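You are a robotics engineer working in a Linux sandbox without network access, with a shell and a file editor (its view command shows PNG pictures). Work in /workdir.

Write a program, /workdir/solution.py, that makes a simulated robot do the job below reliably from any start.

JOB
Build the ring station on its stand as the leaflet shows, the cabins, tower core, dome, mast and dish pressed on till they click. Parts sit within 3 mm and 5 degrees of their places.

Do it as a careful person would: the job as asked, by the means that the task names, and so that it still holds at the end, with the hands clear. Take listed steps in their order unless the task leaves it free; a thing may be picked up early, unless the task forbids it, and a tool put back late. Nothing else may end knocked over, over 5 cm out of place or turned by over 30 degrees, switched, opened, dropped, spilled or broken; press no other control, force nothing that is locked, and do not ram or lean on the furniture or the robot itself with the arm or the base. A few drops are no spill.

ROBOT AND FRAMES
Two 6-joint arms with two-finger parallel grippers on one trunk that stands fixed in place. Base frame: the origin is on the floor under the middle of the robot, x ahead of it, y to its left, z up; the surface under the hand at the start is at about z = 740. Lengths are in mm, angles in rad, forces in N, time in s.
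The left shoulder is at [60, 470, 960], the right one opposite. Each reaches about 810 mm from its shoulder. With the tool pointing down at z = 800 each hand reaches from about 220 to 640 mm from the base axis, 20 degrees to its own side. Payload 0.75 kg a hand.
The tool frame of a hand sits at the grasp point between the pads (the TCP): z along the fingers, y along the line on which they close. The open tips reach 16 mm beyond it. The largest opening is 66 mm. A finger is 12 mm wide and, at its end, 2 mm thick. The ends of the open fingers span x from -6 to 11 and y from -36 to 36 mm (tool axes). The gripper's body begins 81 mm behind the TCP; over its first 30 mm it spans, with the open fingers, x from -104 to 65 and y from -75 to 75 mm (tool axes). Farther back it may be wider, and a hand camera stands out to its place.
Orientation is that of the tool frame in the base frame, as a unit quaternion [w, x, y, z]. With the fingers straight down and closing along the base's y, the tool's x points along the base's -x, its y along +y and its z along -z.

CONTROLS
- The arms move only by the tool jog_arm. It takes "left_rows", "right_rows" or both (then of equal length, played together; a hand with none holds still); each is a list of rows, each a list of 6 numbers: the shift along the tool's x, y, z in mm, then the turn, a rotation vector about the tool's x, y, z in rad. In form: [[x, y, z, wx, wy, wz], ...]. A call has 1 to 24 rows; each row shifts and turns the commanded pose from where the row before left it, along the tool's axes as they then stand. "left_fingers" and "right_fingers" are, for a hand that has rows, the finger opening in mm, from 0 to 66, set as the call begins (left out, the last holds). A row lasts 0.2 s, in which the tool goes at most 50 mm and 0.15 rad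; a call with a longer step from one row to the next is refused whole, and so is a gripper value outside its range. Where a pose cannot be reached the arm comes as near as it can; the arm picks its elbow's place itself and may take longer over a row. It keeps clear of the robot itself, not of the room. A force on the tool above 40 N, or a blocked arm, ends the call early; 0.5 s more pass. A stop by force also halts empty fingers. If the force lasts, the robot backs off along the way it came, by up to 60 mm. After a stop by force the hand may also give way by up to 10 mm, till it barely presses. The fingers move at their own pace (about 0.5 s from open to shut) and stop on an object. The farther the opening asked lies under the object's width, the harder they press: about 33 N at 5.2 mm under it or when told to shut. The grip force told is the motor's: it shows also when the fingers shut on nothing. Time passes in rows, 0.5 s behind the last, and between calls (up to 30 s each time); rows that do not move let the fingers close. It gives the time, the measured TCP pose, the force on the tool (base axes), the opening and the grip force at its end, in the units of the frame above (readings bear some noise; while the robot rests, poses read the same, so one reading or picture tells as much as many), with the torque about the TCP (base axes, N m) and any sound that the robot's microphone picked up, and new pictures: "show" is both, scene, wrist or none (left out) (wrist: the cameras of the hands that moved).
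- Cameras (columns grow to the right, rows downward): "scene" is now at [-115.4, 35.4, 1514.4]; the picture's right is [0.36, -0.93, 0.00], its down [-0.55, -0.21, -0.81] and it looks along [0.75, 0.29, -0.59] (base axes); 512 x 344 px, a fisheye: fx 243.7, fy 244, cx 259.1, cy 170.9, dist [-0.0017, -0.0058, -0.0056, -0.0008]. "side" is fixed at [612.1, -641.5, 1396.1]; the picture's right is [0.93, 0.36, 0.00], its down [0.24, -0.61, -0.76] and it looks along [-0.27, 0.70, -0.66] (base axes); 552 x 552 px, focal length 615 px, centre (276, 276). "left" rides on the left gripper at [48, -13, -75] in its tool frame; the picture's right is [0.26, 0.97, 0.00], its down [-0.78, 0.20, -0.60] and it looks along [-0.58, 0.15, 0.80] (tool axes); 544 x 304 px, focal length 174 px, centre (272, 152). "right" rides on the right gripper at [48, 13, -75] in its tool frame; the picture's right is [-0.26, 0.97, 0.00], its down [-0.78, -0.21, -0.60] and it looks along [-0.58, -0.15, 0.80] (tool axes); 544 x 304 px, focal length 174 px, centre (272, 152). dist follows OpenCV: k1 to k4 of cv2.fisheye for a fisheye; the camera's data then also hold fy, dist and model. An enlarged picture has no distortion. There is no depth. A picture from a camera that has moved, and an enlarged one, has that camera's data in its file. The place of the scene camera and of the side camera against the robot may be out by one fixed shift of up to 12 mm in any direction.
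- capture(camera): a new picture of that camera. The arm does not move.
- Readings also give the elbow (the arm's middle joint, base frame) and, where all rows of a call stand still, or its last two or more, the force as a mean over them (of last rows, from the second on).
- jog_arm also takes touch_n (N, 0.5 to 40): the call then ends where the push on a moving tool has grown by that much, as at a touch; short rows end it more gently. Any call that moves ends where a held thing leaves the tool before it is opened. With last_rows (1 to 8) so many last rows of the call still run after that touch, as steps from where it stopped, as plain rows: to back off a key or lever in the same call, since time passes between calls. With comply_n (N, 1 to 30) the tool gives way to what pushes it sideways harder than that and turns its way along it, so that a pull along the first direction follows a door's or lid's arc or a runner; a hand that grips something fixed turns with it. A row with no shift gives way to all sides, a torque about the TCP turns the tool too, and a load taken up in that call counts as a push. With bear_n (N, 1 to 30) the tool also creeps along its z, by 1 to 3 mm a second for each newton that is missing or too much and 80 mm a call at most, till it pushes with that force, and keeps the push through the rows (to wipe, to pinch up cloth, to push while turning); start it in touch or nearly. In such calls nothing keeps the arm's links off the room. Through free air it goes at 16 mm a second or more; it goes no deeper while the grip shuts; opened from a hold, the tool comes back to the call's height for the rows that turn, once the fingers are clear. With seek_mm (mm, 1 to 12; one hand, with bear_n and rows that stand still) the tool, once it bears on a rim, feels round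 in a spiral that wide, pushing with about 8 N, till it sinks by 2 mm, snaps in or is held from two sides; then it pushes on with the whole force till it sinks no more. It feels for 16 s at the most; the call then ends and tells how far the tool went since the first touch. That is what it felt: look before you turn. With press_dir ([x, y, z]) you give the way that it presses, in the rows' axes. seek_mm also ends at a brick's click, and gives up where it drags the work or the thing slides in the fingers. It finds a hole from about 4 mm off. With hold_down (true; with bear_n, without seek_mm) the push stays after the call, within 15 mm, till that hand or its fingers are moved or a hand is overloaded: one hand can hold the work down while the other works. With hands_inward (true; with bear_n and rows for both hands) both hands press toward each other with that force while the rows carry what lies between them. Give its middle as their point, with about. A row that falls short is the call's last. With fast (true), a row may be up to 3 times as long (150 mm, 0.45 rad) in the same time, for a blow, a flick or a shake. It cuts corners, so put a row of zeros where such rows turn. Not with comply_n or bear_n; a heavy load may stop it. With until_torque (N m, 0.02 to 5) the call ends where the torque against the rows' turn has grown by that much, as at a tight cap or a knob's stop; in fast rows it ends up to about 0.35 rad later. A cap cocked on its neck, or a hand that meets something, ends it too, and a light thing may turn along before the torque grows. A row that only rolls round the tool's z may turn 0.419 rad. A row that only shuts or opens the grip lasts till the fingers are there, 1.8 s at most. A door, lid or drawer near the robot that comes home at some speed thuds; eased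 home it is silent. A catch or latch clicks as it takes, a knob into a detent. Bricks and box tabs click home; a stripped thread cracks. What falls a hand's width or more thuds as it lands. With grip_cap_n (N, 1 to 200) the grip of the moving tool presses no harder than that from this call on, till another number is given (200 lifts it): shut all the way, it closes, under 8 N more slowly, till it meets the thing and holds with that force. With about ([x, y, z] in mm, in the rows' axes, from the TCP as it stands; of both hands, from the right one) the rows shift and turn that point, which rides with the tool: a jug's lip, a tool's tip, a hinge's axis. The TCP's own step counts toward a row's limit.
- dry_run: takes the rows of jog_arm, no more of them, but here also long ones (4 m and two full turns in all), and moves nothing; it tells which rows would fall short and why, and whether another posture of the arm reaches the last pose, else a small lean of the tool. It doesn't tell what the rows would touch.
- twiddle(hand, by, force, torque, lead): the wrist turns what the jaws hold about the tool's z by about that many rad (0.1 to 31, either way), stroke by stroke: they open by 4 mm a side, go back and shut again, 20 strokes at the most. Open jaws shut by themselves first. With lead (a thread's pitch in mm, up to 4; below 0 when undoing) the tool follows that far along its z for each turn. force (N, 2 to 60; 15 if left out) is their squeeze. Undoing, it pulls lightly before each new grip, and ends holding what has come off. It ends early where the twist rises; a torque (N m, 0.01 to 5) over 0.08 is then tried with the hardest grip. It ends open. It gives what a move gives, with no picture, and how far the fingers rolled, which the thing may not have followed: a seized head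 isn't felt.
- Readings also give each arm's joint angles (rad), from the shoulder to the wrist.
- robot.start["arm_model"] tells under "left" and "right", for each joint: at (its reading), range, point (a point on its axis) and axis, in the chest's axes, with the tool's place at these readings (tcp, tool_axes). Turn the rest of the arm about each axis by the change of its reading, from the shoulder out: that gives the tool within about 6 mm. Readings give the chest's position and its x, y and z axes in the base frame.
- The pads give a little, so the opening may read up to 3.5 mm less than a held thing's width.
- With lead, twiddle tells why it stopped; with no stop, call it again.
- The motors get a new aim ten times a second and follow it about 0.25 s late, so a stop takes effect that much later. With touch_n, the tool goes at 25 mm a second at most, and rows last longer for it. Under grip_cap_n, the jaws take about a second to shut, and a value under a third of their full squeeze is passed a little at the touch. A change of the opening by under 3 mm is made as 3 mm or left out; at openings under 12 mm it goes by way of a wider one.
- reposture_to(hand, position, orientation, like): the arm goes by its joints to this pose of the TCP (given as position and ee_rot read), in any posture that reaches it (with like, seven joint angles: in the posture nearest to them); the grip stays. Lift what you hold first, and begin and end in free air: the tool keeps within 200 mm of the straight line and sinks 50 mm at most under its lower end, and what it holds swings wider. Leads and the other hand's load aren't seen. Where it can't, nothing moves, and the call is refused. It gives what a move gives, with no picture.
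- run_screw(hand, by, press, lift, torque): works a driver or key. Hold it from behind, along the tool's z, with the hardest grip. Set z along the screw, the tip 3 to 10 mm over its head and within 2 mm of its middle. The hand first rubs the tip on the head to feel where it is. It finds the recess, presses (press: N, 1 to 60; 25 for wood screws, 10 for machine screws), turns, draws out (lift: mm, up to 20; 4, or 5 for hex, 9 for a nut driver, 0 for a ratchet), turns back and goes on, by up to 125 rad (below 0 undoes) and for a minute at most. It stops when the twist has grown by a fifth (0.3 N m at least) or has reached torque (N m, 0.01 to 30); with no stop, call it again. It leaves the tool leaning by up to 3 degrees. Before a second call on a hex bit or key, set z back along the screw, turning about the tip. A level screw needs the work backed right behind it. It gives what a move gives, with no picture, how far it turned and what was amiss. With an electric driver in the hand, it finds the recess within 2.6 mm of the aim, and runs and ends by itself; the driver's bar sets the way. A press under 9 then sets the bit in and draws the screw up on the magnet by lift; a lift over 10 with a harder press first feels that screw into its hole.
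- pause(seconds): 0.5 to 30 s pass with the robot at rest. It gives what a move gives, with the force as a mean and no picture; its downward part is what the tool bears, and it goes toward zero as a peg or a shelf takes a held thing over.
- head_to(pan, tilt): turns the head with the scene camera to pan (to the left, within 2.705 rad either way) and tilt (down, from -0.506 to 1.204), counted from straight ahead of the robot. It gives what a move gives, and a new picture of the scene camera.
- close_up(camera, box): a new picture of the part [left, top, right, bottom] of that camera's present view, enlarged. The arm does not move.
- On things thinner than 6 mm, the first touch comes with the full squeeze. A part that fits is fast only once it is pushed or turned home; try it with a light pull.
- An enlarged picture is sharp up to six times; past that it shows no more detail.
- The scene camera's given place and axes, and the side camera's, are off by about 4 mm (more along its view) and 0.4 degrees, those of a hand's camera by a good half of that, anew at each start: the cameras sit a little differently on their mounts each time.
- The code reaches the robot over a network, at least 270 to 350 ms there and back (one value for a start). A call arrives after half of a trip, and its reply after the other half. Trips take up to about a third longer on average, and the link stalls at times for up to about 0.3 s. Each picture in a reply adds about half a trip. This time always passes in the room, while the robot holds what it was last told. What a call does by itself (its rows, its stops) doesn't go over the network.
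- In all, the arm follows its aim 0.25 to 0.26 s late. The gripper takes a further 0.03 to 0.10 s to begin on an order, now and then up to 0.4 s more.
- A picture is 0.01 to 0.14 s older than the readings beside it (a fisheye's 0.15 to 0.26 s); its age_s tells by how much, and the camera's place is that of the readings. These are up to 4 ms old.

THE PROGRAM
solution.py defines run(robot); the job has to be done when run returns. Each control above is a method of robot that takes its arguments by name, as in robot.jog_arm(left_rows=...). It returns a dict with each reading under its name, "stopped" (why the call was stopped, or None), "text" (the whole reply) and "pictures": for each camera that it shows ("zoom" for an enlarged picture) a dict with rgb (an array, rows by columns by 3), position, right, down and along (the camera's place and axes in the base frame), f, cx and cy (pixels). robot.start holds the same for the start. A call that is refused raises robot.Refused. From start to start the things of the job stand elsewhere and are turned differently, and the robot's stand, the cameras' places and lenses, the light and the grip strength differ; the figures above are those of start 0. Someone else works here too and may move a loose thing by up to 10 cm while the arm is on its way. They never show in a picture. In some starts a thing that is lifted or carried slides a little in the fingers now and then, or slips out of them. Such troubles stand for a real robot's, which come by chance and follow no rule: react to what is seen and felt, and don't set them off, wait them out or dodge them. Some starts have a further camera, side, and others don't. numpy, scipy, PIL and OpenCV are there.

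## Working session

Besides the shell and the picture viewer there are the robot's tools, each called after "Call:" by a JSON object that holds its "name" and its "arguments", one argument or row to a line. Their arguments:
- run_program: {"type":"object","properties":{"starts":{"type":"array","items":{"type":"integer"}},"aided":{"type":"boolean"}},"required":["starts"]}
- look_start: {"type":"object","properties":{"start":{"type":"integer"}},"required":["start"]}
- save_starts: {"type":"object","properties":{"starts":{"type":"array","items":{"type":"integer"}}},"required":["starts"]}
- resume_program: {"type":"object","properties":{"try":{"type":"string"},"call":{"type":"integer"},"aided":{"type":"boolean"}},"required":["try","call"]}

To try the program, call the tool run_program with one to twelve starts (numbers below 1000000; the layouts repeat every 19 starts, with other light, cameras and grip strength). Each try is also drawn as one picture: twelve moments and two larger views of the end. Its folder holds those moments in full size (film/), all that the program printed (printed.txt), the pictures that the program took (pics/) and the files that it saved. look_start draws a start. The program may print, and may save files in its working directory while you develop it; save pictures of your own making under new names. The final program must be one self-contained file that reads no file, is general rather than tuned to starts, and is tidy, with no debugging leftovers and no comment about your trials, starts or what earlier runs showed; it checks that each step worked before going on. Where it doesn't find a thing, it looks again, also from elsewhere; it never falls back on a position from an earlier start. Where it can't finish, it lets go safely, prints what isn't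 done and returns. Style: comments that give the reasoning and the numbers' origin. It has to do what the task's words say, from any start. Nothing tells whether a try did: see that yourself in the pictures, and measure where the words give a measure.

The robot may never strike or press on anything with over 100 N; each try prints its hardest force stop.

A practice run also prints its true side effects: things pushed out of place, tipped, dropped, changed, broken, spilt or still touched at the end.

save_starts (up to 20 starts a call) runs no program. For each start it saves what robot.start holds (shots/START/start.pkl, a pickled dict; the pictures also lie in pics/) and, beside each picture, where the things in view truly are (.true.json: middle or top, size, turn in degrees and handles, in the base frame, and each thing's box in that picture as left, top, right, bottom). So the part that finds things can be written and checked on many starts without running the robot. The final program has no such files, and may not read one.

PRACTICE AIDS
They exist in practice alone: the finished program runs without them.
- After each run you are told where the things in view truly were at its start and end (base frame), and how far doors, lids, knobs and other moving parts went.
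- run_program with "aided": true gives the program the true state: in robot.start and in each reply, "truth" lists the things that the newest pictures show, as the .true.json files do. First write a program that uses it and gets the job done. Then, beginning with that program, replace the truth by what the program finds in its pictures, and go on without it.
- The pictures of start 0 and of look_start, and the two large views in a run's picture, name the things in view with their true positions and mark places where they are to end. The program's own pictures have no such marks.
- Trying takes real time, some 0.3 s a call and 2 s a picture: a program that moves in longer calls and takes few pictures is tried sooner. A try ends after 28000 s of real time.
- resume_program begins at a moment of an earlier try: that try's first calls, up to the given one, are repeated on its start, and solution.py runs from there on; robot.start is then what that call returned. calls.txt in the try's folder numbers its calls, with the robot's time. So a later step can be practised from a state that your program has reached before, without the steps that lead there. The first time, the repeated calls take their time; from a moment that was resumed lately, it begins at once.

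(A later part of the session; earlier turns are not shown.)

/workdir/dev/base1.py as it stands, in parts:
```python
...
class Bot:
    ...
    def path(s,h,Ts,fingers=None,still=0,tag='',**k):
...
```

View /workdir/runs/045_start51/film.png

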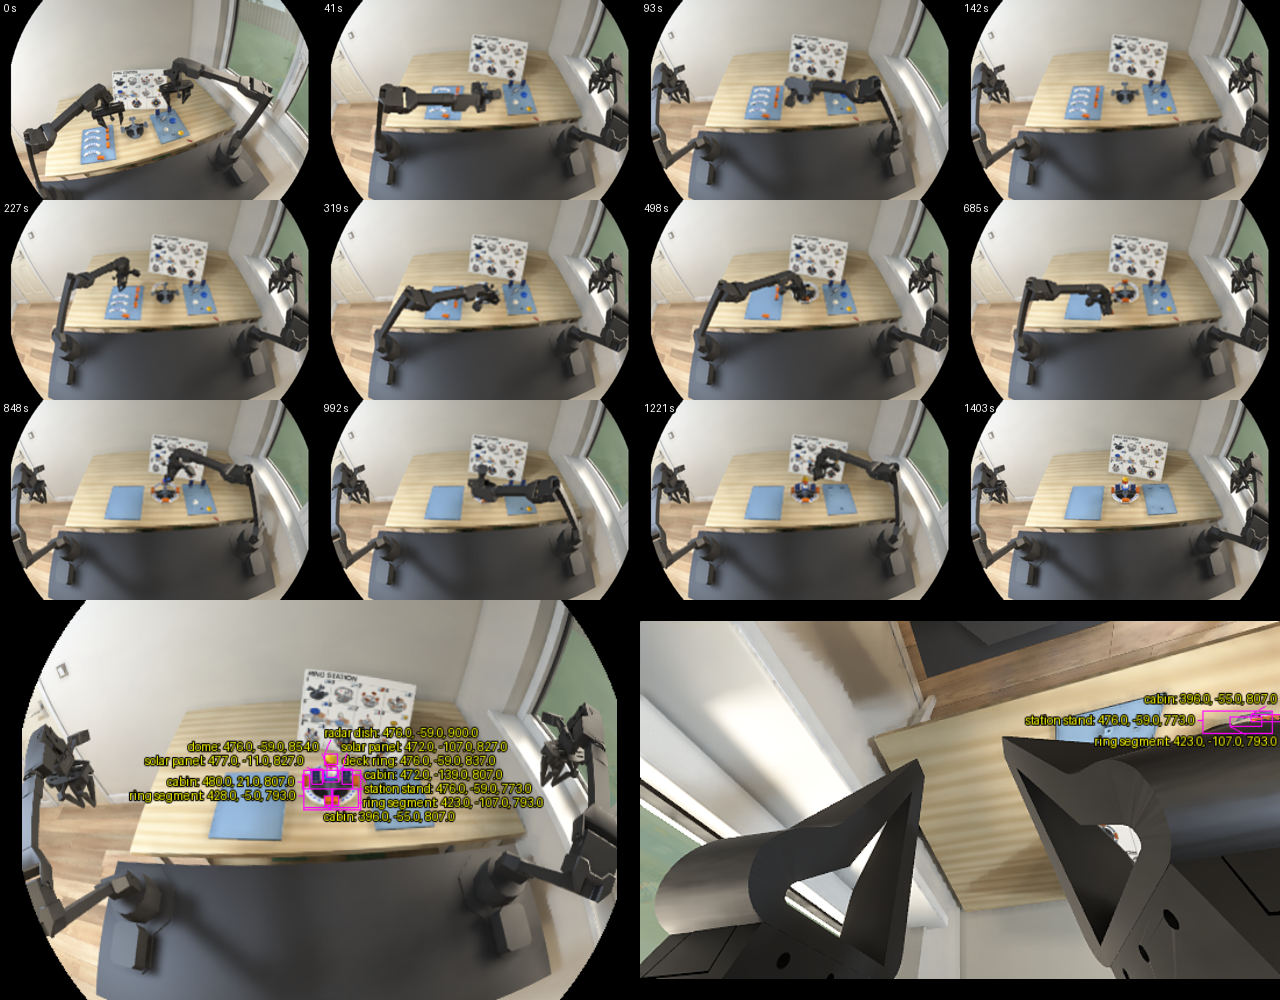

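```bash
cd /workdir; ls runs/045_start51 runs/045_start51/film; du -sh runs; df -h /workdir | tail -1
```

```text
runs/045_start51:
calls.txt
film
film.png
pics
printed.txt
solution.py

runs/045_start51/film:
00_0s.png
01_41s.png
02_93s.png
03_142s.png
04_227s.png
05_319s.png
06_498s.png
07_685s.png
08_848s.png
09_992s.png
10_1221s.png
11_1403s.png
9.5G	runs
/dev/vda        252G   12G   71G  14% /
```

```bash
cd /workdir; cp solution.py dev/final_v1.py; cat > solution.py <<'EOF'
import sys; sys.path[:0]=['/workdir/src','/workdir/dev']
import devrun
def run(robot): devrun.run(robot,most=10)
EOF
cat > dev/chk.py <<'EOF'
"""dev only: checks an end-state line pasted on stdin"""
EOF
cat lg.py
```

```text
import sys,re
"""lg.py run from to [regex]"""
d,a,b=sys.argv[1],int(sys.argv[2]),int(sys.argv[3]);pat=sys.argv[4] if len(sys.argv)>4 else '.'
import glob
for l in open(glob.glob('/workdir/runs/'+d+'*')[0]+'/log.txt'):
    m=re.match(r'\s*([\d.]+) #(\d+) (.*)',l)
    if not m:
        if re.search(pat,l): print(l.rstrip()[:200])
        continue
    n,t=int(m[2]),m[3]
    if not a<=n<=b: continue
    if t.startswith('   >'):
        t=re.sub(r"\{.*\}","",t);t=re.sub(r"stops so far: \d+, the hardest at \d+ N( / )?","",t)
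        if len(t.split())<=2: continue
    t=re.sub(r' +',' ',t).replace('[ ','[').replace(' ]',']');t=re.sub(r' sd \[.*','',t)
    if re.search(pat,t): print(n,t[:230])
```

Call:
{"name": "run_program", "arguments": {
  "starts": [38,39,40,41,42,43,44,45,46,47,48,50]
}}

```text
start 38: the program ran to its end; ended at 1201 s after 779 calls; force stops 0; side effects: none; picture: runs/046_start38/film.png
truly, at the start (base frame, mm): station stand middle [431.0, -8.0, 773.0], turned 87.0 degrees; ring segment middle [625.0, 283.0, 745.0], turned 60.0 degrees; cabin middle [546.0, 162.0, 754.0], turned -90.0 degrees; ring segment middle [492.0, 276.0, 750.0], turned -90.0 degrees; cabin middle [482.0, 162.0, 754.0], turned -90.0 degrees; ring segment middle [434.0, 276.0, 750.0], turned -90.0 degrees; cabin middle [418.0, 162.0, 754.0], turned -90.0 degrees; ring segment middle [376.0, 276.0, 750.0], turned -90.0 degrees; cabin middle [354.0, 162.0, 754.0], turned -90.0 degrees; deck ring middle [474.0, -258.0, 750.0], turned -21.0 degrees; solar panel middle [537.0, -187.0, 785.0], turned -88.0 degrees; solar panel middle [540.0, -277.0, 785.0], turned -88.0 degrees; tower core middle [487.0, -167.0, 759.0], turned -118.0 degrees; dome middle [402.0, -197.0, 756.0], turned 81.0 degrees; mast middle [417.0, -249.0, 751.0], turned -97.0 degrees; radar dish middle [344.0, -210.0, 754.0], turned -17.0 degrees
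truly, at the end (base frame, mm): station stand middle [431.0, -7.0, 773.0], turned 87.0 degrees; ring segment middle [479.0, -61.0, 793.0], turned -138.0 degrees; cabin middle [511.0, -12.0, 807.0], turned 177.0 degrees; ring segment middle [383.0, 46.0, 793.0], turned 42.0 degrees; cabin middle [435.0, 73.0, 807.0], turned 87.0 degrees; ring segment middle [485.0, 41.0, 793.0], turned -48.0 degrees; cabin middle [351.0, -3.0, 807.0], turned -3.0 degrees; ring segment middle [378.0, -56.0, 793.0], turned 132.0 degrees; cabin middle [427.0, -87.0, 807.0], turned -93.0 degrees; deck ring middle [431.0, -7.0, 837.0], turned 169.0 degrees; solar panel middle [435.0, 40.0, 827.0], turned -93.0 degrees; solar panel middle [429.0, -55.0, 827.0], turned 87.0 degrees; tower core middle [431.0, -7.0, 820.0], turned -49.0 degrees; dome middle [431.0, -7.0, 854.0], turned -62.0 degrees; mast middle [431.0, -7.0, 877.0], turned -78.0 degrees; radar dish middle [431.0, -7.0, 900.0], turned -158.0 degrees
[]

start 39: the program ran to its end; ended at 1252 s after 801 calls; force stops 0; side effects: none; picture: runs/046_start39/film.png
truly, at the start (base frame, mm): station stand middle [433.0, -14.0, 773.0], turned -100.0 degrees; ring segment middle [622.0, 231.0, 745.0], turned -81.0 degrees; cabin middle [535.0, 174.0, 754.0], turned -87.0 degrees; ring segment middle [477.0, 285.0, 750.0], turned -87.0 degrees; cabin middle [470.0, 184.0, 754.0], turned 172.0 degrees; ring segment middle [419.0, 283.0, 750.0], turned -87.0 degrees; cabin middle [407.0, 168.0, 754.0], turned -87.0 degrees; ring segment middle [331.0, 290.0, 750.0], turned 54.0 degrees; cabin middle [343.0, 165.0, 754.0], turned -87.0 degrees; deck ring middle [478.0, -290.0, 750.0], turned 88.0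 degrees; solar panel middle [546.0, -195.0, 785.0], turned -90.0 degrees; solar panel middle [546.0, -285.0, 785.0], turned -90.0 degrees; tower core middle [378.0, -162.0, 759.0], turned -106.0 degrees; dome middle [417.0, -217.0, 756.0], turned 64.0 degrees; mast middle [354.0, -180.0, 751.0], turned 171.0 degrees; radar dish middle [340.0, -316.0, 754.0], turned -173.0 degrees
truly, at the end (base frame, mm): station stand middle [433.0, -14.0, 773.0], turned -100.0 degrees; ring segment middle [493.0, 27.0, 793.0], turned -55.0 degrees; cabin middle [419.0, -93.0, 807.0], turned -100.0 degrees; ring segment middle [392.0, 45.0, 793.0], turned 35.0 degrees; cabin middle [354.0, 0.0, 807.0], turned -10.0 degrees; ring segment middle [374.0, -56.0, 793.0], turned 125.0 degrees; cabin middle [447.0, 64.0, 807.0], turned 80.0 degrees; ring segment middle [474.0, -74.0, 793.0], turned -145.0 degrees; cabin middle [512.0, -29.0, 807.0], turned -10.0 degrees; deck ring middle [433.0, -15.0, 837.0], turned -70.0 degrees; solar panel middle [441.0, 33.0, 827.0], turned -100.0 degrees; solar panel middle [425.0, -61.0, 827.0], turned 80.0 degrees; tower core middle [433.0, -14.0, 820.0], turned -81.0 degrees; dome middle [433.0, -14.0, 854.0], turned -59.0 degrees; mast middle [433.0, -14.0, 877.0], turned 4.0 degrees; radar dish middle [433.0, -14.0, 900.0], turned 5.0 degrees
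Taking stock: the segment has moved.
[]

start 40: the program ran to its end; ended at 1098 s after 516 calls; force stops 0; side effects: none; picture: runs/046_start40/film.png
truly, at the start (base frame, mm): station stand middle [506.0, -56.0, 773.0], turned -89.0 degrees; ring segment middle [665.0, 270.0, 745.0], turned 109.0 degrees; cabin middle [588.0, 127.0, 754.0], turned -90.0 degrees; ring segment middle [534.0, 241.0, 750.0], turned -90.0 degrees; cabin middle [524.0, 127.0, 754.0], turned -90.0 degrees; ring segment middle [476.0, 241.0, 750.0], turned -90.0 degrees; cabin middle [458.0, 145.0, 754.0], turned 95.0 degrees; ring segment middle [418.0, 240.0, 750.0], turned -90.0 degrees; cabin middle [383.0, 129.0, 754.0], turned -10.0 degrees; deck ring middle [515.0, -299.0, 750.0], turned 138.0 degrees; solar panel middle [596.0, -239.0, 785.0], turned -93.0 degrees; solar panel middle [591.0, -329.0, 785.0], turned -93.0 degrees; tower core middle [501.0, -207.0, 759.0], turned -123.0 degrees; dome middle [431.0, -216.0, 756.0], turned -93.0 degrees; mast middle [449.0, -329.0, 751.0], turned -76.0 degrees; radar dish middle [393.0, -337.0, 754.0], turned -8.0 degrees
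truly, at the end (base frame, mm): station stand middle [505.0, -55.0, 773.0], turned -89.0 degrees; ring segment middle [754.0, 258.0, 745.0], turned 111.0 degrees; cabin middle [588.0, 127.0, 754.0], turned -90.0 degrees; ring segment middle [556.0, -4.0, 793.0], turned -44.0 degrees; cabin middle [524.0, 127.0, 754.0], turned -90.0 degrees; ring segment middle [454.0, -5.0, 793.0], turned 46.0 degrees; cabin middle [458.0, 145.0, 754.0], turned 95.0 degrees; ring segment middle [455.0, -107.0, 793.0], turned 136.0 degrees; cabin middle [383.0, 129.0, 754.0], turned -10.0 degrees; deck ring middle [515.0, -299.0, 750.0], turned 138.0 degrees; solar panel middle [596.0, -239.0, 785.0], turned -93.0 degrees; solar panel middle [591.0, -329.0, 785.0], turned -93.0 degrees; tower core middle [501.0, -207.0, 759.0], turned -123.0 degrees; dome middle [431.0, -216.0, 756.0], turned -93.0 degrees; mast middle [449.0, -329.0, 751.0], turned -76.0 degrees; radar dish middle [393.0, -337.0, 754.0], turned -8.0 degrees
Taking stock: the segment has moved.
Taking stock: no hand can take the segment.
Taking stock: no hand can take the segment.
Taking stock: no hand can take the segment.
Taking stock: no hand can take the segment.
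Taking stock: no hand can take the segment.
Taking stock: no hand can take the segment.
Taking stock: no hand can take the segment.
Taking stock: no hand can take the segment.
Taking stock: no hand can take the segment.
['1 segment not fitted', '4 cabin not fitted', '1 core not fitted', '1 deck not fitted', '1 dome not fitted', '1 mast not fitted', '1 dish not fitted', '2 panel not fitted']

start 41: the program ran to its end; ended at 1680 s after 1073 calls; force stops 0; side effects: none; picture: runs/046_start41/film.png
truly, at the start (base frame, mm): station stand middle [368.0, -16.0, 773.0], turned 78.0 degrees; ring segment middle [578.0, 302.0, 745.0], turned -76.0 degrees; cabin middle [496.0, 162.0, 754.0], turned -90.0 degrees; ring segment middle [464.0, 290.0, 750.0], turned -72.0 degrees; cabin middle [432.0, 162.0, 754.0], turned -90.0 degrees; ring segment middle [384.0, 276.0, 750.0], turned -90.0 degrees; cabin middle [368.0, 162.0, 754.0], turned -90.0 degrees; ring segment middle [307.0, 314.0, 750.0], turned 49.0 degrees; cabin middle [304.0, 162.0, 754.0], turned -90.0 degrees; deck ring middle [420.0, -273.0, 750.0], turned -73.0 degrees; solar panel middle [491.0, -205.0, 785.0], turned -87.0 degrees; solar panel middle [496.0, -295.0, 785.0], turned -87.0 degrees; tower core middle [383.0, -185.0, 759.0], turned 61.0 degrees; dome middle [300.0, -340.0, 756.0], turned -66.0 degrees; mast middle [418.0, -217.0, 751.0], turned -139.0 degrees; radar dish middle [355.0, -272.0, 754.0], turned -73.0 degrees
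truly, at the end (base frame, mm): station stand middle [368.0, -16.0, 773.0], turned 78.0 degrees; ring segment middle [429.0, 23.0, 793.0], turned -57.0 degrees; cabin middle [385.0, 63.0, 807.0], turned -102.0 degrees; ring segment middle [407.0, -76.0, 793.0], turned -147.0 degrees; cabin middle [351.0, -94.0, 807.0], turned -102.0 degrees; ring segment middle [307.0, -55.0, 793.0], turned 123.0 degrees; cabin middle [446.0, -32.0, 807.0], turned -12.0 degrees; ring segment middle [329.0, 45.0, 793.0], turned 33.0 degrees; cabin middle [289.0, 1.0, 807.0], turned -12.0 degrees; deck ring middle [368.0, -16.0, 837.0], turned -110.0 degrees; solar panel middle [357.0, -62.0, 827.0], turned -102.0 degrees; solar panel middle [377.0, 31.0, 827.0], turned -102.0 degrees; tower core middle [368.0, -16.0, 820.0], turned -99.0 degrees; dome middle [368.0, -16.0, 854.0], turned 163.0 degrees; mast middle [368.0, -16.0, 877.0], turned -58.0 degrees; radar dish middle [368.0, -16.0, 900.0], turned -166.0 degrees
Taking stock: the cabin has slid in the fingers.
Taking stock: the deck has moved.
Taking stock: the mast was not caught.
Taking stock: the mast was not caught.
Taking stock: the mast was not caught.
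Taking stock: the mast was not caught.
[]

start 42: the program ran to its end; ended at 1398 s after 874 calls; force stops 0; side effects: none; picture: runs/046_start42/film.png
truly, at the start (base frame, mm): station stand middle [402.0, -166.0, 773.0], turned 171.0 degrees; ring segment middle [590.0, 152.0, 745.0], turned -79.0 degrees; cabin middle [484.0, 9.0, 754.0], turned -92.0 degrees; ring segment middle [434.0, 125.0, 750.0], turned -92.0 degrees; cabin middle [420.0, 11.0, 754.0], turned -92.0 degrees; ring segment middle [376.0, 127.0, 750.0], turned -92.0 degrees; cabin middle [349.0, 32.0, 754.0], turned -47.0 degrees; ring segment middle [302.0, 142.0, 750.0], turned 102.0 degrees; cabin middle [292.0, 15.0, 754.0], turned -92.0 degrees; deck ring middle [412.0, -433.0, 750.0], turned -90.0 degrees; solar panel middle [487.0, -347.0, 785.0], turned -90.0 degrees; solar panel middle [486.0, -437.0, 785.0], turned -90.0 degrees; tower core middle [444.0, -365.0, 759.0], turned -23.0 degrees; dome middle [356.0, -338.0, 756.0], turned 3.0 degrees; mast middle [360.0, -378.0, 751.0], turned 152.0 degrees; radar dish middle [312.0, -479.0, 754.0], turned 80.0 degrees
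truly, at the end (base frame, mm): station stand middle [402.0, -166.0, 773.0], turned 171.0 degrees; ring segment middle [360.0, -107.0, 793.0], turned 36.0 degrees; cabin middle [323.0, -153.0, 807.0], turned 171.0 degrees; ring segment middle [444.0, -224.0, 793.0], turned -144.0 degrees; cabin middle [389.0, -245.0, 807.0], turned 81.0 degrees; ring segment middle [461.0, -123.0, 793.0], turned -54.0 degrees; cabin middle [415.0, -87.0, 807.0], turned 80.0 degrees; ring segment middle [343.0, -208.0, 793.0], turned 126.0 degrees; cabin middle [481.0, -179.0, 807.0], turned 171.0 degrees; deck ring middle [402.0, -166.0, 837.0], turned -57.0 degrees; solar panel middle [449.0, -175.0, 827.0], turned -9.0 degrees; solar panel middle [355.0, -158.0, 827.0], turned -9.0 degrees; tower core middle [402.0, -166.0, 820.0], turned 105.0 degrees; dome middle [402.0, -166.0, 854.0], turned 86.0 degrees; mast middle [402.0, -166.0, 877.0], turned -53.0 degrees; radar dish middle [402.0, -166.0, 900.0], turned 25.0 degrees
Taking stock: the segment has moved.
Taking stock: the stand is not where it was.
Taking stock: the stand is not where it was.
[]

start 43: the program ran to its end; ended at 1803 s after 1118 calls; force stops 0; side effects: none; picture: runs/046_start43/film.png
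truly, at the start (base frame, mm): station stand middle [526.0, -150.0, 773.0], turned 89.0 degrees; ring segment middle [662.0, 128.0, 745.0], turned 22.0 degrees; cabin middle [530.0, 35.0, 754.0], turned -6.0 degrees; ring segment middle [492.0, 126.0, 750.0], turned -90.0 degrees; cabin middle [482.0, 12.0, 754.0], turned -90.0 degrees; ring segment middle [434.0, 126.0, 750.0], turned -90.0 degrees; cabin middle [421.0, -6.0, 754.0], turned -78.0 degrees; ring segment middle [376.0, 126.0, 750.0], turned -90.0 degrees; cabin middle [326.0, 15.0, 754.0], turned 175.0 degrees; deck ring middle [448.0, -418.0, 750.0], turned -137.0 degrees; solar panel middle [543.0, -354.0, 785.0], turned -90.0 degrees; solar panel middle [543.0, -444.0, 785.0], turned -90.0 degrees; tower core middle [506.0, -330.0, 759.0], turned -30.0 degrees; dome middle [401.0, -338.0, 756.0], turned -17.0 degrees; mast middle [319.0, -287.0, 746.0], turned 96.0 degrees; radar dish middle [345.0, -477.0, 754.0], turned -149.0 degrees
truly, at the end (base frame, mm): station stand middle [526.0, -149.0, 773.0], turned 88.0 degrees; ring segment middle [578.0, -100.0, 793.0], turned -47.0 degrees; cabin middle [606.0, -152.0, 807.0], turned -2.0 degrees; ring segment middle [476.0, -97.0, 793.0], turned 43.0 degrees; cabin middle [528.0, -69.0, 807.0], turned -91.0 degrees; ring segment middle [576.0, -202.0, 793.0], turned -137.0 degrees; cabin middle [446.0, -147.0, 807.0], turned 178.0 degrees; ring segment middle [473.0, -199.0, 793.0], turned 133.0 degrees; cabin middle [523.0, -229.0, 807.0], turned -92.0 degrees; deck ring middle [525.0, -150.0, 837.0], turned -59.0 degrees; solar panel middle [527.0, -101.0, 827.0], turned -91.0 degrees; solar panel middle [523.0, -197.0, 827.0], turned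 88.0 degrees; tower core middle [526.0, -149.0, 820.0], turned -32.0 degrees; dome middle [526.0, -149.0, 854.0], turned 88.0 degrees; mast middle [526.0, -149.0, 877.0], turned -94.0 degrees; radar dish middle [526.0, -149.0, 900.0], turned 85.0 degrees
Taking stock: the segment has moved.
Taking stock: the core is not where it was.
Taking stock: the core is not where it was.
Taking stock: the core meets something above its place.
Taking stock: the stand is not where it was.
Taking stock: the stand is not where it was.
Taking stock: the stand is not where it was.
Taking stock: the stand is not where it was.
[]

start 44: the program ran to its end; ended at 1364 s after 875 calls; force stops 0; side effects: none; picture: runs/046_start44/film.png
truly, at the start (base frame, mm): station stand middle [420.0, -66.0, 773.0], turned -179.0 degrees; ring segment middle [550.0, 226.0, 750.0], turned -90.0 degrees; cabin middle [546.0, 112.0, 754.0], turned -90.0 degrees; ring segment middle [492.0, 226.0, 750.0], turned -90.0 degrees; cabin middle [475.0, 96.0, 754.0], turned 79.0 degrees; ring segment middle [434.0, 226.0, 750.0], turned -90.0 degrees; cabin middle [418.0, 112.0, 754.0], turned -90.0 degrees; ring segment middle [376.0, 226.0, 750.0], turned -90.0 degrees; cabin middle [354.0, 112.0, 754.0], turned -90.0 degrees; deck ring middle [472.0, -332.0, 750.0], turned -90.0 degrees; solar panel middle [546.0, -245.0, 785.0], turned -90.0 degrees; solar panel middle [546.0, -335.0, 785.0], turned -90.0 degrees; tower core middle [481.0, -210.0, 759.0], turned -18.0 degrees; dome middle [400.0, -248.0, 756.0], turned -9.0 degrees; mast middle [564.0, -173.0, 746.0], turned 88.0 degrees; radar dish middle [347.0, -326.0, 754.0], turned 91.0 degrees
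truly, at the end (base frame, mm): station stand middle [420.0, -66.0, 773.0], turned -179.0 degrees; ring segment middle [471.0, -15.0, 793.0], turned -44.0 degrees; cabin middle [500.0, -65.0, 807.0], turned -180.0 degrees; ring segment middle [368.0, -16.0, 793.0], turned 46.0 degrees; cabin middle [421.0, -146.0, 807.0], turned -89.0 degrees; ring segment middle [370.0, -118.0, 793.0], turned 136.0 degrees; cabin middle [419.0, 14.0, 807.0], turned 91.0 degrees; ring segment middle [472.0, -117.0, 793.0], turned -134.0 degrees; cabin middle [340.0, -67.0, 807.0], turned 1.0 degrees; deck ring middle [420.0, -67.0, 837.0], turned -171.0 degrees; solar panel middle [372.0, -66.0, 827.0], turned -179.0 degrees; solar panel middle [468.0, -66.0, 827.0], turned 0.0 degrees; tower core middle [420.0, -66.0, 820.0], turned -60.0 degrees; dome middle [420.0, -66.0, 854.0], turned -143.0 degrees; mast middle [420.0, -66.0, 877.0], turned 135.0 degrees; radar dish middle [420.0, -66.0, 900.0], turned 6.0 degrees
[]

start 45: the program ran to its end; ended at 1465 s after 957 calls; force stops 0; side effects: none; picture: runs/046_start45/film.png
truly, at the start (base frame, mm): station stand middle [497.0, -64.0, 773.0], turned 172.0 degrees; ring segment middle [714.0, 265.0, 745.0], turned 50.0 degrees; cabin middle [596.0, 112.0, 754.0], turned -90.0 degrees; ring segment middle [581.0, 256.0, 750.0], turned 21.0 degrees; cabin middle [505.0, 92.0, 754.0], turned -93.0 degrees; ring segment middle [484.0, 226.0, 750.0], turned -90.0 degrees; cabin middle [556.0, 175.0, 754.0], turned -131.0 degrees; ring segment middle [426.0, 226.0, 750.0], turned -90.0 degrees; cabin middle [404.0, 112.0, 754.0], turned -90.0 degrees; deck ring middle [541.0, -303.0, 750.0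], turned -73.0 degrees; solar panel middle [596.0, -245.0, 785.0], turned -90.0 degrees; solar panel middle [596.0, -335.0, 785.0], turned -90.0 degrees; tower core middle [548.0, -232.0, 760.0], turned 22.0 degrees; dome middle [435.0, -210.0, 756.0], turned 72.0 degrees; mast middle [620.0, -182.0, 751.0], turned 130.0 degrees; radar dish middle [360.0, -266.0, 749.0], turned -156.0 degrees
truly, at the end (base frame, mm): station stand middle [497.0, -64.0, 773.0], turned 172.0 degrees; ring segment middle [540.0, -122.0, 793.0], turned -143.0 degrees; cabin middle [508.0, 15.0, 807.0], turned -98.0 degrees; ring segment middle [454.0, -6.0, 793.0], turned 37.0 degrees; cabin middle [418.0, -53.0, 807.0], turned 172.0 degrees; ring segment middle [555.0, -21.0, 793.0], turned -53.0 degrees; cabin middle [486.0, -143.0, 807.0], turned -98.0 degrees; ring segment middle [439.0, -107.0, 793.0], turned 127.0 degrees; cabin middle [576.0, -75.0, 807.0], turned 172.0 degrees; deck ring middle [497.0, -64.0, 837.0], turned -45.0 degrees; solar panel middle [545.0, -71.0, 827.0], turned -8.0 degrees; solar panel middle [450.0, -56.0, 827.0], turned 172.0 degrees; tower core middle [497.0, -64.0, 820.0], turned 158.0 degrees; dome middle [497.0, -64.0, 854.0], turned -130.0 degrees; mast middle [497.0, -64.0, 877.0], turned -105.0 degrees; radar dish middle [497.0, -64.0, 900.0], turned 35.0 degrees
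Taking stock: no hand can take the mast.
[]

start 46: the program ran to its end; ended at 1343 s after 890 calls; force stops 0; side effects: none; picture: runs/046_start46/film.png
truly, at the start (base frame, mm): station stand middle [398.0, -57.0, 773.0], turned -97.0 degrees; ring segment middle [610.0, 261.0, 745.0], turned -104.0 degrees; cabin middle [496.0, 112.0, 754.0], turned -90.0 degrees; ring segment middle [442.0, 226.0, 750.0], turned -90.0 degrees; cabin middle [432.0, 112.0, 754.0], turned -90.0 degrees; ring segment middle [384.0, 226.0, 750.0], turned -90.0 degrees; cabin middle [368.0, 112.0, 754.0], turned -90.0 degrees; ring segment middle [326.0, 226.0, 750.0], turned -90.0 degrees; cabin middle [277.0, 136.0, 754.0], turned 11.0 degrees; deck ring middle [413.0, -337.0, 750.0], turned -88.0 degrees; solar panel middle [483.0, -247.0, 785.0], turned -88.0 degrees; solar panel middle [487.0, -337.0, 785.0], turned -88.0 degrees; tower core middle [371.0, -245.0, 759.0], turned 15.0 degrees; dome middle [356.0, -303.0, 756.0], turned -90.0 degrees; mast middle [307.0, -376.0, 751.0], turned -134.0 degrees; radar dish middle [441.0, -258.0, 754.0], turned -27.0 degrees
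truly, at the end (base frame, mm): station stand middle [398.0, -56.0, 773.0], turned -96.0 degrees; ring segment middle [443.0, -112.0, 793.0], turned -141.0 degrees; cabin middle [318.0, -48.0, 807.0], turned 174.0 degrees; ring segment middle [353.0, 0.0, 793.0], turned 39.0 degrees; cabin middle [390.0, -136.0, 807.0], turned 84.0 degrees; ring segment middle [454.0, -11.0, 793.0], turned -51.0 degrees; cabin middle [406.0, 23.0, 807.0], turned 84.0 degrees; ring segment middle [342.0, -102.0, 793.0], turned 129.0 degrees; cabin middle [478.0, -65.0, 807.0], turned -6.0 degrees; deck ring middle [398.0, -56.0, 837.0], turned 126.0 degrees; solar panel middle [402.0, -8.0, 827.0], turned -96.0 degrees; solar panel middle [393.0, -104.0, 827.0], turned 84.0 degrees; tower core middle [398.0, -56.0, 820.0], turned -62.0 degrees; dome middle [398.0, -56.0, 854.0], turned 43.0 degrees; mast middle [398.0, -56.0, 877.0], turned 112.0 degrees; radar dish middle [398.0, -56.0, 900.0], turned 164.0 degrees
[]

start 47: the program ran to its end; ended at 1423 s after 935 calls; force stops 0; side effects: none; picture: runs/046_start47/film.png
truly, at the start (base frame, mm): station stand middle [423.0, -66.0, 773.0], turned -10.0 degrees; ring segment middle [634.0, 172.0, 745.0], turned 103.0 degrees; cabin middle [489.0, 126.0, 754.0], turned -91.0 degrees; ring segment middle [437.0, 241.0, 750.0], turned -91.0 degrees; cabin middle [425.0, 127.0, 754.0], turned -91.0 degrees; ring segment middle [379.0, 242.0, 750.0], turned -91.0 degrees; cabin middle [361.0, 128.0, 754.0], turned -91.0 degrees; ring segment middle [357.0, 347.0, 745.0], turned 169.0 degrees; cabin middle [276.0, 198.0, 754.0], turned -165.0 degrees; deck ring middle [433.0, -330.0, 750.0],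 turned -116.0 degrees; solar panel middle [496.0, -245.0, 785.0], turned -90.0 degrees; solar panel middle [496.0, -335.0, 785.0], turned -90.0 degrees; tower core middle [450.0, -236.0, 759.0], turned 157.0 degrees; dome middle [371.0, -224.0, 756.0], turned 138.0 degrees; mast middle [316.0, -221.0, 751.0], turned -13.0 degrees; radar dish middle [308.0, -344.0, 754.0], turned 180.0 degrees
truly, at the end (base frame, mm): station stand middle [424.0, -66.0, 773.0], turned -10.0 degrees; ring segment middle [365.0, -108.0, 793.0], turned 125.0 degrees; cabin middle [410.0, -145.0, 807.0], turned 80.0 degrees; ring segment middle [382.0, -7.0, 793.0], turned 35.0 degrees; cabin middle [437.0, 13.0, 807.0], turned 81.0 degrees; ring segment middle [483.0, -24.0, 793.0], turned -55.0 degrees; cabin middle [345.0, -53.0, 807.0], turned -10.0 degrees; ring segment middle [466.0, -125.0, 793.0], turned -145.0 degrees; cabin middle [502.0, -79.0, 807.0], turned 170.0 degrees; deck ring middle [424.0, -66.0, 837.0], turned 170.0 degrees; solar panel middle [376.0, -57.0, 827.0], turned 170.0 degrees; solar panel middle [471.0, -75.0, 827.0], turned -10.0 degrees; tower core middle [424.0, -66.0, 820.0], turned -68.0 degrees; dome middle [424.0, -66.0, 854.0], turned 3.0 degrees; mast middle [424.0, -66.0, 877.0], turned -59.0 degrees; radar dish middle [424.0, -66.0, 900.0], turned 99.0 degrees
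Taking stock: the segment has moved.
[]

start 48: the program ran to its end; ended at 1388 s after 908 calls; force stops 0; side effects: none; picture: runs/046_start48/film.png
truly, at the start (base frame, mm): station stand middle [517.0, -56.0, 773.0], turned -168.0 degrees; ring segment middle [550.0, 226.0, 750.0], turned -90.0 degrees; cabin middle [546.0, 112.0, 754.0], turned -90.0 degrees; ring segment middle [492.0, 226.0, 750.0], turned -90.0 degrees; cabin middle [482.0, 112.0, 754.0], turned -90.0 degrees; ring segment middle [434.0, 226.0, 750.0], turned -90.0 degrees; cabin middle [418.0, 112.0, 754.0], turned -90.0 degrees; ring segment middle [376.0, 226.0, 750.0], turned -90.0 degrees; cabin middle [357.0, 134.0, 754.0], turned 33.0 degrees; deck ring middle [420.0, -327.0, 750.0], turned -10.0 degrees; solar panel middle [538.0, -262.0, 785.0], turned -92.0 degrees; solar panel middle [535.0, -352.0, 785.0], turned -92.0 degrees; tower core middle [355.0, -273.0, 759.0], turned 91.0 degrees; dome middle [343.0, -222.0, 756.0], turned 95.0 degrees; mast middle [422.0, -228.0, 751.0], turned -3.0 degrees; radar dish middle [341.0, -375.0, 754.0], turned 156.0 degrees
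truly, at the end (base frame, mm): station stand middle [517.0, -56.0, 773.0], turned -168.0 degrees; ring segment middle [557.0, 4.0, 793.0], turned -33.0 degrees; cabin middle [596.0, -40.0, 807.0], turned 12.0 degrees; ring segment middle [578.0, -96.0, 793.0], turned -123.0 degrees; cabin middle [501.0, 23.0, 807.0], turned -78.0 degrees; ring segment middle [457.0, -16.0, 793.0], turned 57.0 degrees; cabin middle [534.0, -134.0, 807.0], turned -78.0 degrees; ring segment middle [478.0, -116.0, 793.0], turned 147.0 degrees; cabin middle [439.0, -72.0, 807.0], turned -168.0 degrees; deck ring middle [517.0, -56.0, 837.0], turned -66.0 degrees; solar panel middle [564.0, -47.0, 827.0], turned -168.0 degrees; solar panel middle [471.0, -66.0, 827.0], turned 12.0 degrees; tower core middle [517.0, -56.0, 820.0], turned -91.0 degrees; dome middle [517.0, -56.0, 854.0], turned -119.0 degrees; mast middle [517.0, -56.0, 877.0], turned -94.0 degrees; radar dish middle [517.0, -56.0, 900.0], turned 52.0 degrees
Taking stock: the cabin has slid in the fingers.
[]

start 50: the program ran to its end; ended at 1754 s after 1069 calls; force stops 0; side effects: none; picture: runs/046_start50/film.png
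truly, at the start (base frame, mm): station stand middle [486.0, -4.0, 773.0], turned 0.0 degrees; ring segment middle [554.0, 273.0, 750.0], turned -90.0 degrees; cabin middle [548.0, 180.0, 754.0], turned 67.0 degrees; ring segment middle [496.0, 273.0, 750.0], turned -90.0 degrees; cabin middle [486.0, 159.0, 754.0], turned -90.0 degrees; ring segment middle [438.0, 273.0, 750.0], turned -90.0 degrees; cabin middle [422.0, 159.0, 754.0], turned -90.0 degrees; ring segment middle [380.0, 272.0, 750.0], turned -90.0 degrees; cabin middle [358.0, 158.0, 754.0], turned -90.0 degrees; deck ring middle [467.0, -295.0, 750.0], turned -85.0 degrees; solar panel middle [533.0, -202.0, 785.0], turned -85.0 degrees; solar panel middle [541.0, -292.0, 785.0], turned -85.0 degrees; tower core middle [482.0, -218.0, 759.0], turned -123.0 degrees; dome middle [330.0, -203.0, 756.0], turned -97.0 degrees; mast middle [552.0, -138.0, 751.0], turned 113.0 degrees; radar dish middle [351.0, -291.0, 754.0], turned -136.0 degrees
truly, at the end (base frame, mm): station stand middle [486.0, -4.0, 773.0], turned 0.0 degrees; ring segment middle [537.0, 47.0, 793.0], turned -45.0 degrees; cabin middle [566.0, -4.0, 807.0], turned 0.0 degrees; ring segment middle [434.0, 47.0, 793.0], turned 45.0 degrees; cabin middle [485.0, 76.0, 807.0], turned -90.0 degrees; ring segment middle [435.0, -55.0, 793.0], turned 135.0 degrees; cabin middle [406.0, -4.0, 807.0], turned 0.0 degrees; ring segment middle [537.0, -55.0, 793.0], turned -135.0 degrees; cabin middle [486.0, -84.0, 807.0], turned -89.0 degrees; deck ring middle [486.0, -4.0, 837.0], turned -158.0 degrees; solar panel middle [533.0, -4.0, 827.0], turned -179.0 degrees; solar panel middle [438.0, -4.0, 827.0], turned 0.0 degrees; tower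 core middle [486.0, -4.0, 820.0], turned 167.0 degrees; dome middle [486.0, -4.0, 854.0], turned 67.0 degrees; mast middle [486.0, -4.0, 877.0], turned -90.0 degrees; radar dish middle [486.0, -4.0, 900.0], turned 73.0 degrees
Taking stock: the core is not where it was.
Taking stock: the core meets something above its place.
Taking stock: the core is not where it was.
[]
```

```bash
cd /workdir; python3 lg.py 046_start40 0 2000 'inspect|TROUBLE|pick|second|fallen|scan|checkpoint' | cut -c1-200 | sed -n 1,60p
```

```text
71 scan 15 [('cabi', 0.9), ('cabi', 0.86), ('cabi', 0.85), ('cabi', 0.86), ('segm', 0.95), ('segm', 0.94), ('segm', 0.96), ('segm', 0.76), ('deck', 0.92), ('dish', 0.73), ('mast', 0.7), ('dome', 0.89)
79 scan 15 [('cabi', 0.9), ('cabi', 0.86), ('cabi', 0.85), ('cabi', 0.86), ('segm', 0.95), ('segm', 0.94), ('segm', 0.96), ('segm', 0.76), ('deck', 0.92), ('dish', 0.73), ('mast', 0.74), ('dome', 0.92
79 == checkpoint segment 0 cpu 18
85 inspect segment match 0.94 n 488 [-0.07 0.09 0.37] tilt 0.1
85 pick left segment cost 2.1 lean 28 width 17 skew [0. 0. 0.] [533.86 265.77 748.76] 
88 second match 0.95 n 493 [-0.62 0.08 -0.03]
121 == checkpoint segment 1 cpu 22
125 inspect segment match 0.96 n 473 [-0.12 0.03 0.11] tilt 0.2
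125 pick left segment cost 2.8 lean 28 width 17 skew [0. 0. 0.] [475.1 269.15 748.56] 
128 second match 0.96 n 331 [0.06 -0.05 -0.15]
164 == checkpoint segment 2 cpu 26
169 inspect segment match 0.95 n 441 [-0.04 0.04 0.35] tilt 0.2
169 pick left segment cost 3.2 lean 42 width 17 skew [0. 0. 0.] [422.81 242.59 749.75] 
172 second match 0.93 n 387 [0.13 -0.28 -0.15]
206 == checkpoint segment 3 cpu 29
212 inspect segment match 0.94 n 438 [0.12 0.14 0.37] tilt 0.1
212 pick left segment cost 8.1 lean 35 width 17 skew [0. 0. 0.] [660.56 251.44 744.33] relay
215 second match 0.10 n 269 [7.27 4.34 -0.22]
215 TROUBLE the segment has moved
233 == checkpoint segment 3 cpu 34
249 fallen [] False
249 TROUBLE no hand can take the segment
266 == checkpoint segment 3 cpu 52
282 fallen [] False
282 TROUBLE no hand can take the segment
299 == checkpoint segment 3 cpu 67
315 fallen [] False
315 TROUBLE no hand can take the segment
332 == checkpoint segment 3 cpu 82
348 fallen [] False
348 TROUBLE no hand can take the segment
365 == checkpoint segment 3 cpu 97
381 fallen [] False
381 TROUBLE no hand can take the segment
398 == checkpoint segment 3 cpu 112
414 fallen [] False
414 TROUBLE no hand can take the segment
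431 == checkpoint segment 3 cpu 127
447 fallen [] False
447 TROUBLE no hand can take the segment
464 == checkpoint segment 3 cpu 143
480 fallen [] False
480 TROUBLE no hand can take the segment
497 == checkpoint segment 3 cpu 155
513 fallen [] False
513 TROUBLE no hand can take the segment
```

```bash
cd /workdir; python3 lg.py 046_start41 0 2000 'mast|TROUBLE|gripped|at grasp|second' | awk '$1>700' | cut -c1-200 | head -60
```

```text
717 == checkpoint mast 11 cpu 72
721 inspect mast match 0.73 n 343 [-0.26 -0.93 -0.95] tilt 96.1
721 pick right mast cost 13.1 lean 14 width 9.6 skew [34.19 0. 3.59] [416.09 -219.45 746.92] 
725 second match 0.76 n 371 [0.29 0.13 0.29]
729 at grasp [0.49 -0.37 0.41 -0.32 -0.05 -0.2] [-1.2 -1.5 1.6]
730 gripped 12.3
732 TROUBLE the mast was not caught
750 == checkpoint mast 11 cpu 81
755 inspect mast match 0.74 n 315 [1.28 0.55 -1.3] tilt 95.9
755 pick right mast cost 15.1 lean 14 width 9.6 skew [17.09 0. 1.8] [411.51 -215.74 746.56] relay
758 second match 0.75 n 296 [0.27 -0.18 0.05]
762 at grasp [0.05 -0. -0.09 -0.55 -0.05 0.33] [0.8 0.8 2.4]
763 gripped 12.2
765 TROUBLE the mast was not caught
783 == checkpoint mast 11 cpu 90
788 inspect mast match 0.80 n 372 [0.08 0.31 -1.23] tilt 96.1
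788 pick right mast cost 16.6 lean 21 width 9.6 skew [34.19 0. 3.59] [409.68 -218.4 746.76] 
792 second match 0.81 n 377 [0.28 0.39 0.51]
796 at grasp [-0.36 -0.62 0.21 0.04 -0.13 -0.02] [-1.6 -0.4 2.4]
797 gripped 12.3
799 TROUBLE the mast was not caught
817 == checkpoint mast 11 cpu 98
821 inspect mast match 0.82 n 418 [-0.06 1.56 -0.86] tilt 95.7
821 pick right mast cost 19.9 lean 14 width 9.6 skew [34.19 0. 3.59] [410.07 -212.02 746.99] relay
825 second match 0.84 n 434 [0.11 -0.04 0.14]
830 at grasp [-0.07 -0.47 0.35 -0.13 0.24 -0.14] [4.8 3.1 -5.3]
831 gripped 12.2
833 TROUBLE the mast was not caught
851 == checkpoint mast 11 cpu 108
855 inspect mast match 0.87 n 396 [-0.26 -0.22 -0.62] tilt 95.9
855 pick right mast cost 14.7 lean 7 width 9.6 skew [0. 0. 0.] [409.68 -214. 747.16] relay
858 second match 0.89 n 420 [-0.07 0.26 0.11]
861 at grasp [-0.03 -0.37 0.13 -0.08 -0.11 0.17] [2.1 1.1 2.1]
862 gripped 8.6
875 set down mast [0.63 0.4 0.47 0.24 -0.23 -0.02]
877 == checkpoint mast 11 cpu 114
882 inspect mast match 0.79 n 378 [0.18 1.09 -0.87] tilt 95.9
882 pick right mast cost 8.4 lean 42 width 9.6 skew [0. 0. 0.] [407.71 -243.08 748.5] 
886 second match 0.70 n 339 [-0.02 -0.23 0.42]
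890 at grasp [-0.71 -1.45 0.17 -0.4 0.14 -0.32] [2.4 1.9 3.8]
891 gripped 8.6
918 placed mast clicked match 0.72 n 171 [0.3 -0.42 1.72 0.78 -0.54 -0.46]
925 second match 0.88 n 430 [0.43 0.37 -0.37]
930 at grasp [-0.69 -0.17 0.25 0.16 0.23 0.04] [-1.9 -1.5 0.9]
931 gripped 34.6
965 second match 0.78 n 402 [0.55 0.09 -0.39]
971 at grasp [2.44 0.35 1.18 -0.01 -0.21 -0.1] [-4.7 -1.9 0.9]
972 gripped 1.7
1009 second match 0.79 n 431 [0.45 0.11 -0.19]
1012 at grasp [-0.06 -0.67 -0.08 -0.3 0.06 0.19] [10.5 3.3 -3.1]
1013 gripped 1.7
```

```bash
cd /workdir; for s in 39 42 43 47; do echo == $s; python3 lg.py 046_start$s 0 2000 'TROUBLE|pick.*segm' | cut -c1-160; done; cat dev/t_stand.py; ls runs/046_start40/*.pkl
```

```text
== 39
84 pick left segment cost 1.0 lean 7 width 17 skew [0. 0. 0.] [482.99 286.63 746.01] 
87 TROUBLE the segment has moved
101 pick left segment cost 0.9 lean 7 width 17 skew [0. 0. 0.] [530.19 261.09 746.15] 
144 pick left segment cost 1.6 lean 21 width 17 skew [0. 0. 0.] [423.29 298.39 747.24] 
190 pick left segment cost 3.5 lean 28 width 17 skew [0. 0. 0.] [620.33 257.09 741.96] 
234 pick left segment cost 11.0 lean 7 width 17 skew [0. 0. 0.] [322.36 294.31 745.96] relay
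265 pick right segment cost 3.8 lean 21 width 17 skew [0. 0. 0.] [346.75 76.14 744.03] 
== 42
86 pick right segment cost 2.1 lean 35 width 17 skew [0. 0. 0.] [384.15 118.66 749.58] 
127 pick right segment cost 3.3 lean 35 width 17 skew [0. 0. 0.] [298.01 131.79 749.8] 
168 pick right segment cost 5.5 lean 35 width 17 skew [0. 0. 0.] [438.67 103.81 749.61] 
213 pick left segment cost 7.6 lean 21 width 17 skew [0. 0. 0.] [595.03 170.92 744.51] relay
242 pick right segment cost 1.7 lean 21 width 17 skew [0. 0. 0.] [342.98 112.43 748.49] 
246 TROUBLE the segment has moved
269 pick right segment cost 5.6 lean 21 width 17 skew [0. 0. 0.] [360.42 102.88 748.99] 
688 TROUBLE the stand is not where it was
695 TROUBLE the stand is not where it was
== 43
87 pick right segment cost 2.2 lean 35 width 17 skew [0. 0. 0.] [385.02 110.15 748.76] 
129 pick right segment cost 7.4 lean 28 width 17 skew [0. 0. 0.] [434.52 84. 748.35] 
132 TROUBLE the segment has moved
156 pick right segment cost 2.7 lean 28 width 17 skew [0. 0. 0.] [361.75 103.77 748.] 
199 pick left segment cost 6.6 lean 0 width 17 skew [0. 0. 0.] [504.46 135.01 747.77] relay
226 pick right segment cost 1.1 lean 14 width 17 skew [0. 0. 0.] [371.13 37.03 747.3] 
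268 pick left segment cost 22.3 lean 35 width 17 skew [0. 0. -34.38] [665.13 128.2 744.31] relay
301 pick right segment cost 6.8 lean 35 width 17 skew [0. 0. 0.] [421.75 58.65 749.33] 
566 TROUBLE the core is not where it was
600 TROUBLE the core is not where it was
642 TROUBLE the core meets something above its place
895 TROUBLE the stand is not where it was
904 TROUBLE the stand is not where it was
913 TROUBLE the stand is not where it was
922 TROUBLE the stand is not where it was
== 47
85 pick left segment cost 1.4 lean 20 width 17 skew [0. 0. 0.] [451.4 253.19 748.86] 
131 pick left segment cost 1.8 lean 21 width 17 skew [0. 0. 0.] [389.69 265.34 747.76] 
134 TROUBLE the segment has moved
158 pick left segment cost 1.6 lean 21 width 17 skew [0. 0. 0.] [484.82 254.37 747.74] 
196 pick left segment cost 4.7 lean 35 width 17 skew [0. 0. 0.] [638.54 151.44 743.45] 
238 pick left segment cost 7.3 lean 21 width 17 skew [0. 0. 0.] [336.18 347.64 743.2] relay
267 pick right segment cost 1.3 lean 7 width 17 skew [0. 0. 0.] [304.77 6.32 741.79] 
from dv import *
import devrun
from h_build import *
b=pickle.load(open(sys.argv[1],'rb'))
t=[t for t in b.scene.loose if t.kind is b.scene.due()][0];print(t.T,t.fallen,t.centre)
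sp=Space(b.scene,t);pl=b.planner
for arm in b.arms:
    t0=time.time();ps=pl.picks(arm,t,sp);print(arm.name,len(ps),time.time()-t0)
    for c,g,src in ps[:12]:
        T=src@g.G;e=on_edge(t.kind,g);print('%.1f'%c,g.width,carry(g.G,TIP),g.G[:3,2],'lean %.0f'%np.degrees(angle(T[:3,2],-UP)),None if e is None else np.degrees(angle(e[:3,2],UP)))
for f in (lambda:pl.direct(t,b.arms),lambda:pl.by_relay(t,b.arms),lambda:pl.aside(t,b.arms,None,True),lambda:pl.aside(t,b.arms)):
    t0=time.time();p=f();print(p and (p.cost,p.arm.name,p.grasp.width,np.degrees(angle(p.target[:3,2],UP))),time.time()-t0)
runs/046_start40/ck121.pkl
runs/046_start40/ck164.pkl
runs/046_start40/ck206.pkl
runs/046_start40/ck233.pkl
runs/046_start40/ck266.pkl
runs/046_start40/ck299.pkl
runs/046_start40/ck332.pkl
runs/046_start40/ck365.pkl
runs/046_start40/ck398.pkl
runs/046_start40/ck431.pkl
runs/046_start40/ck464.pkl
runs/046_start40/ck497.pkl
runs/046_start40/ck79.pkl
```

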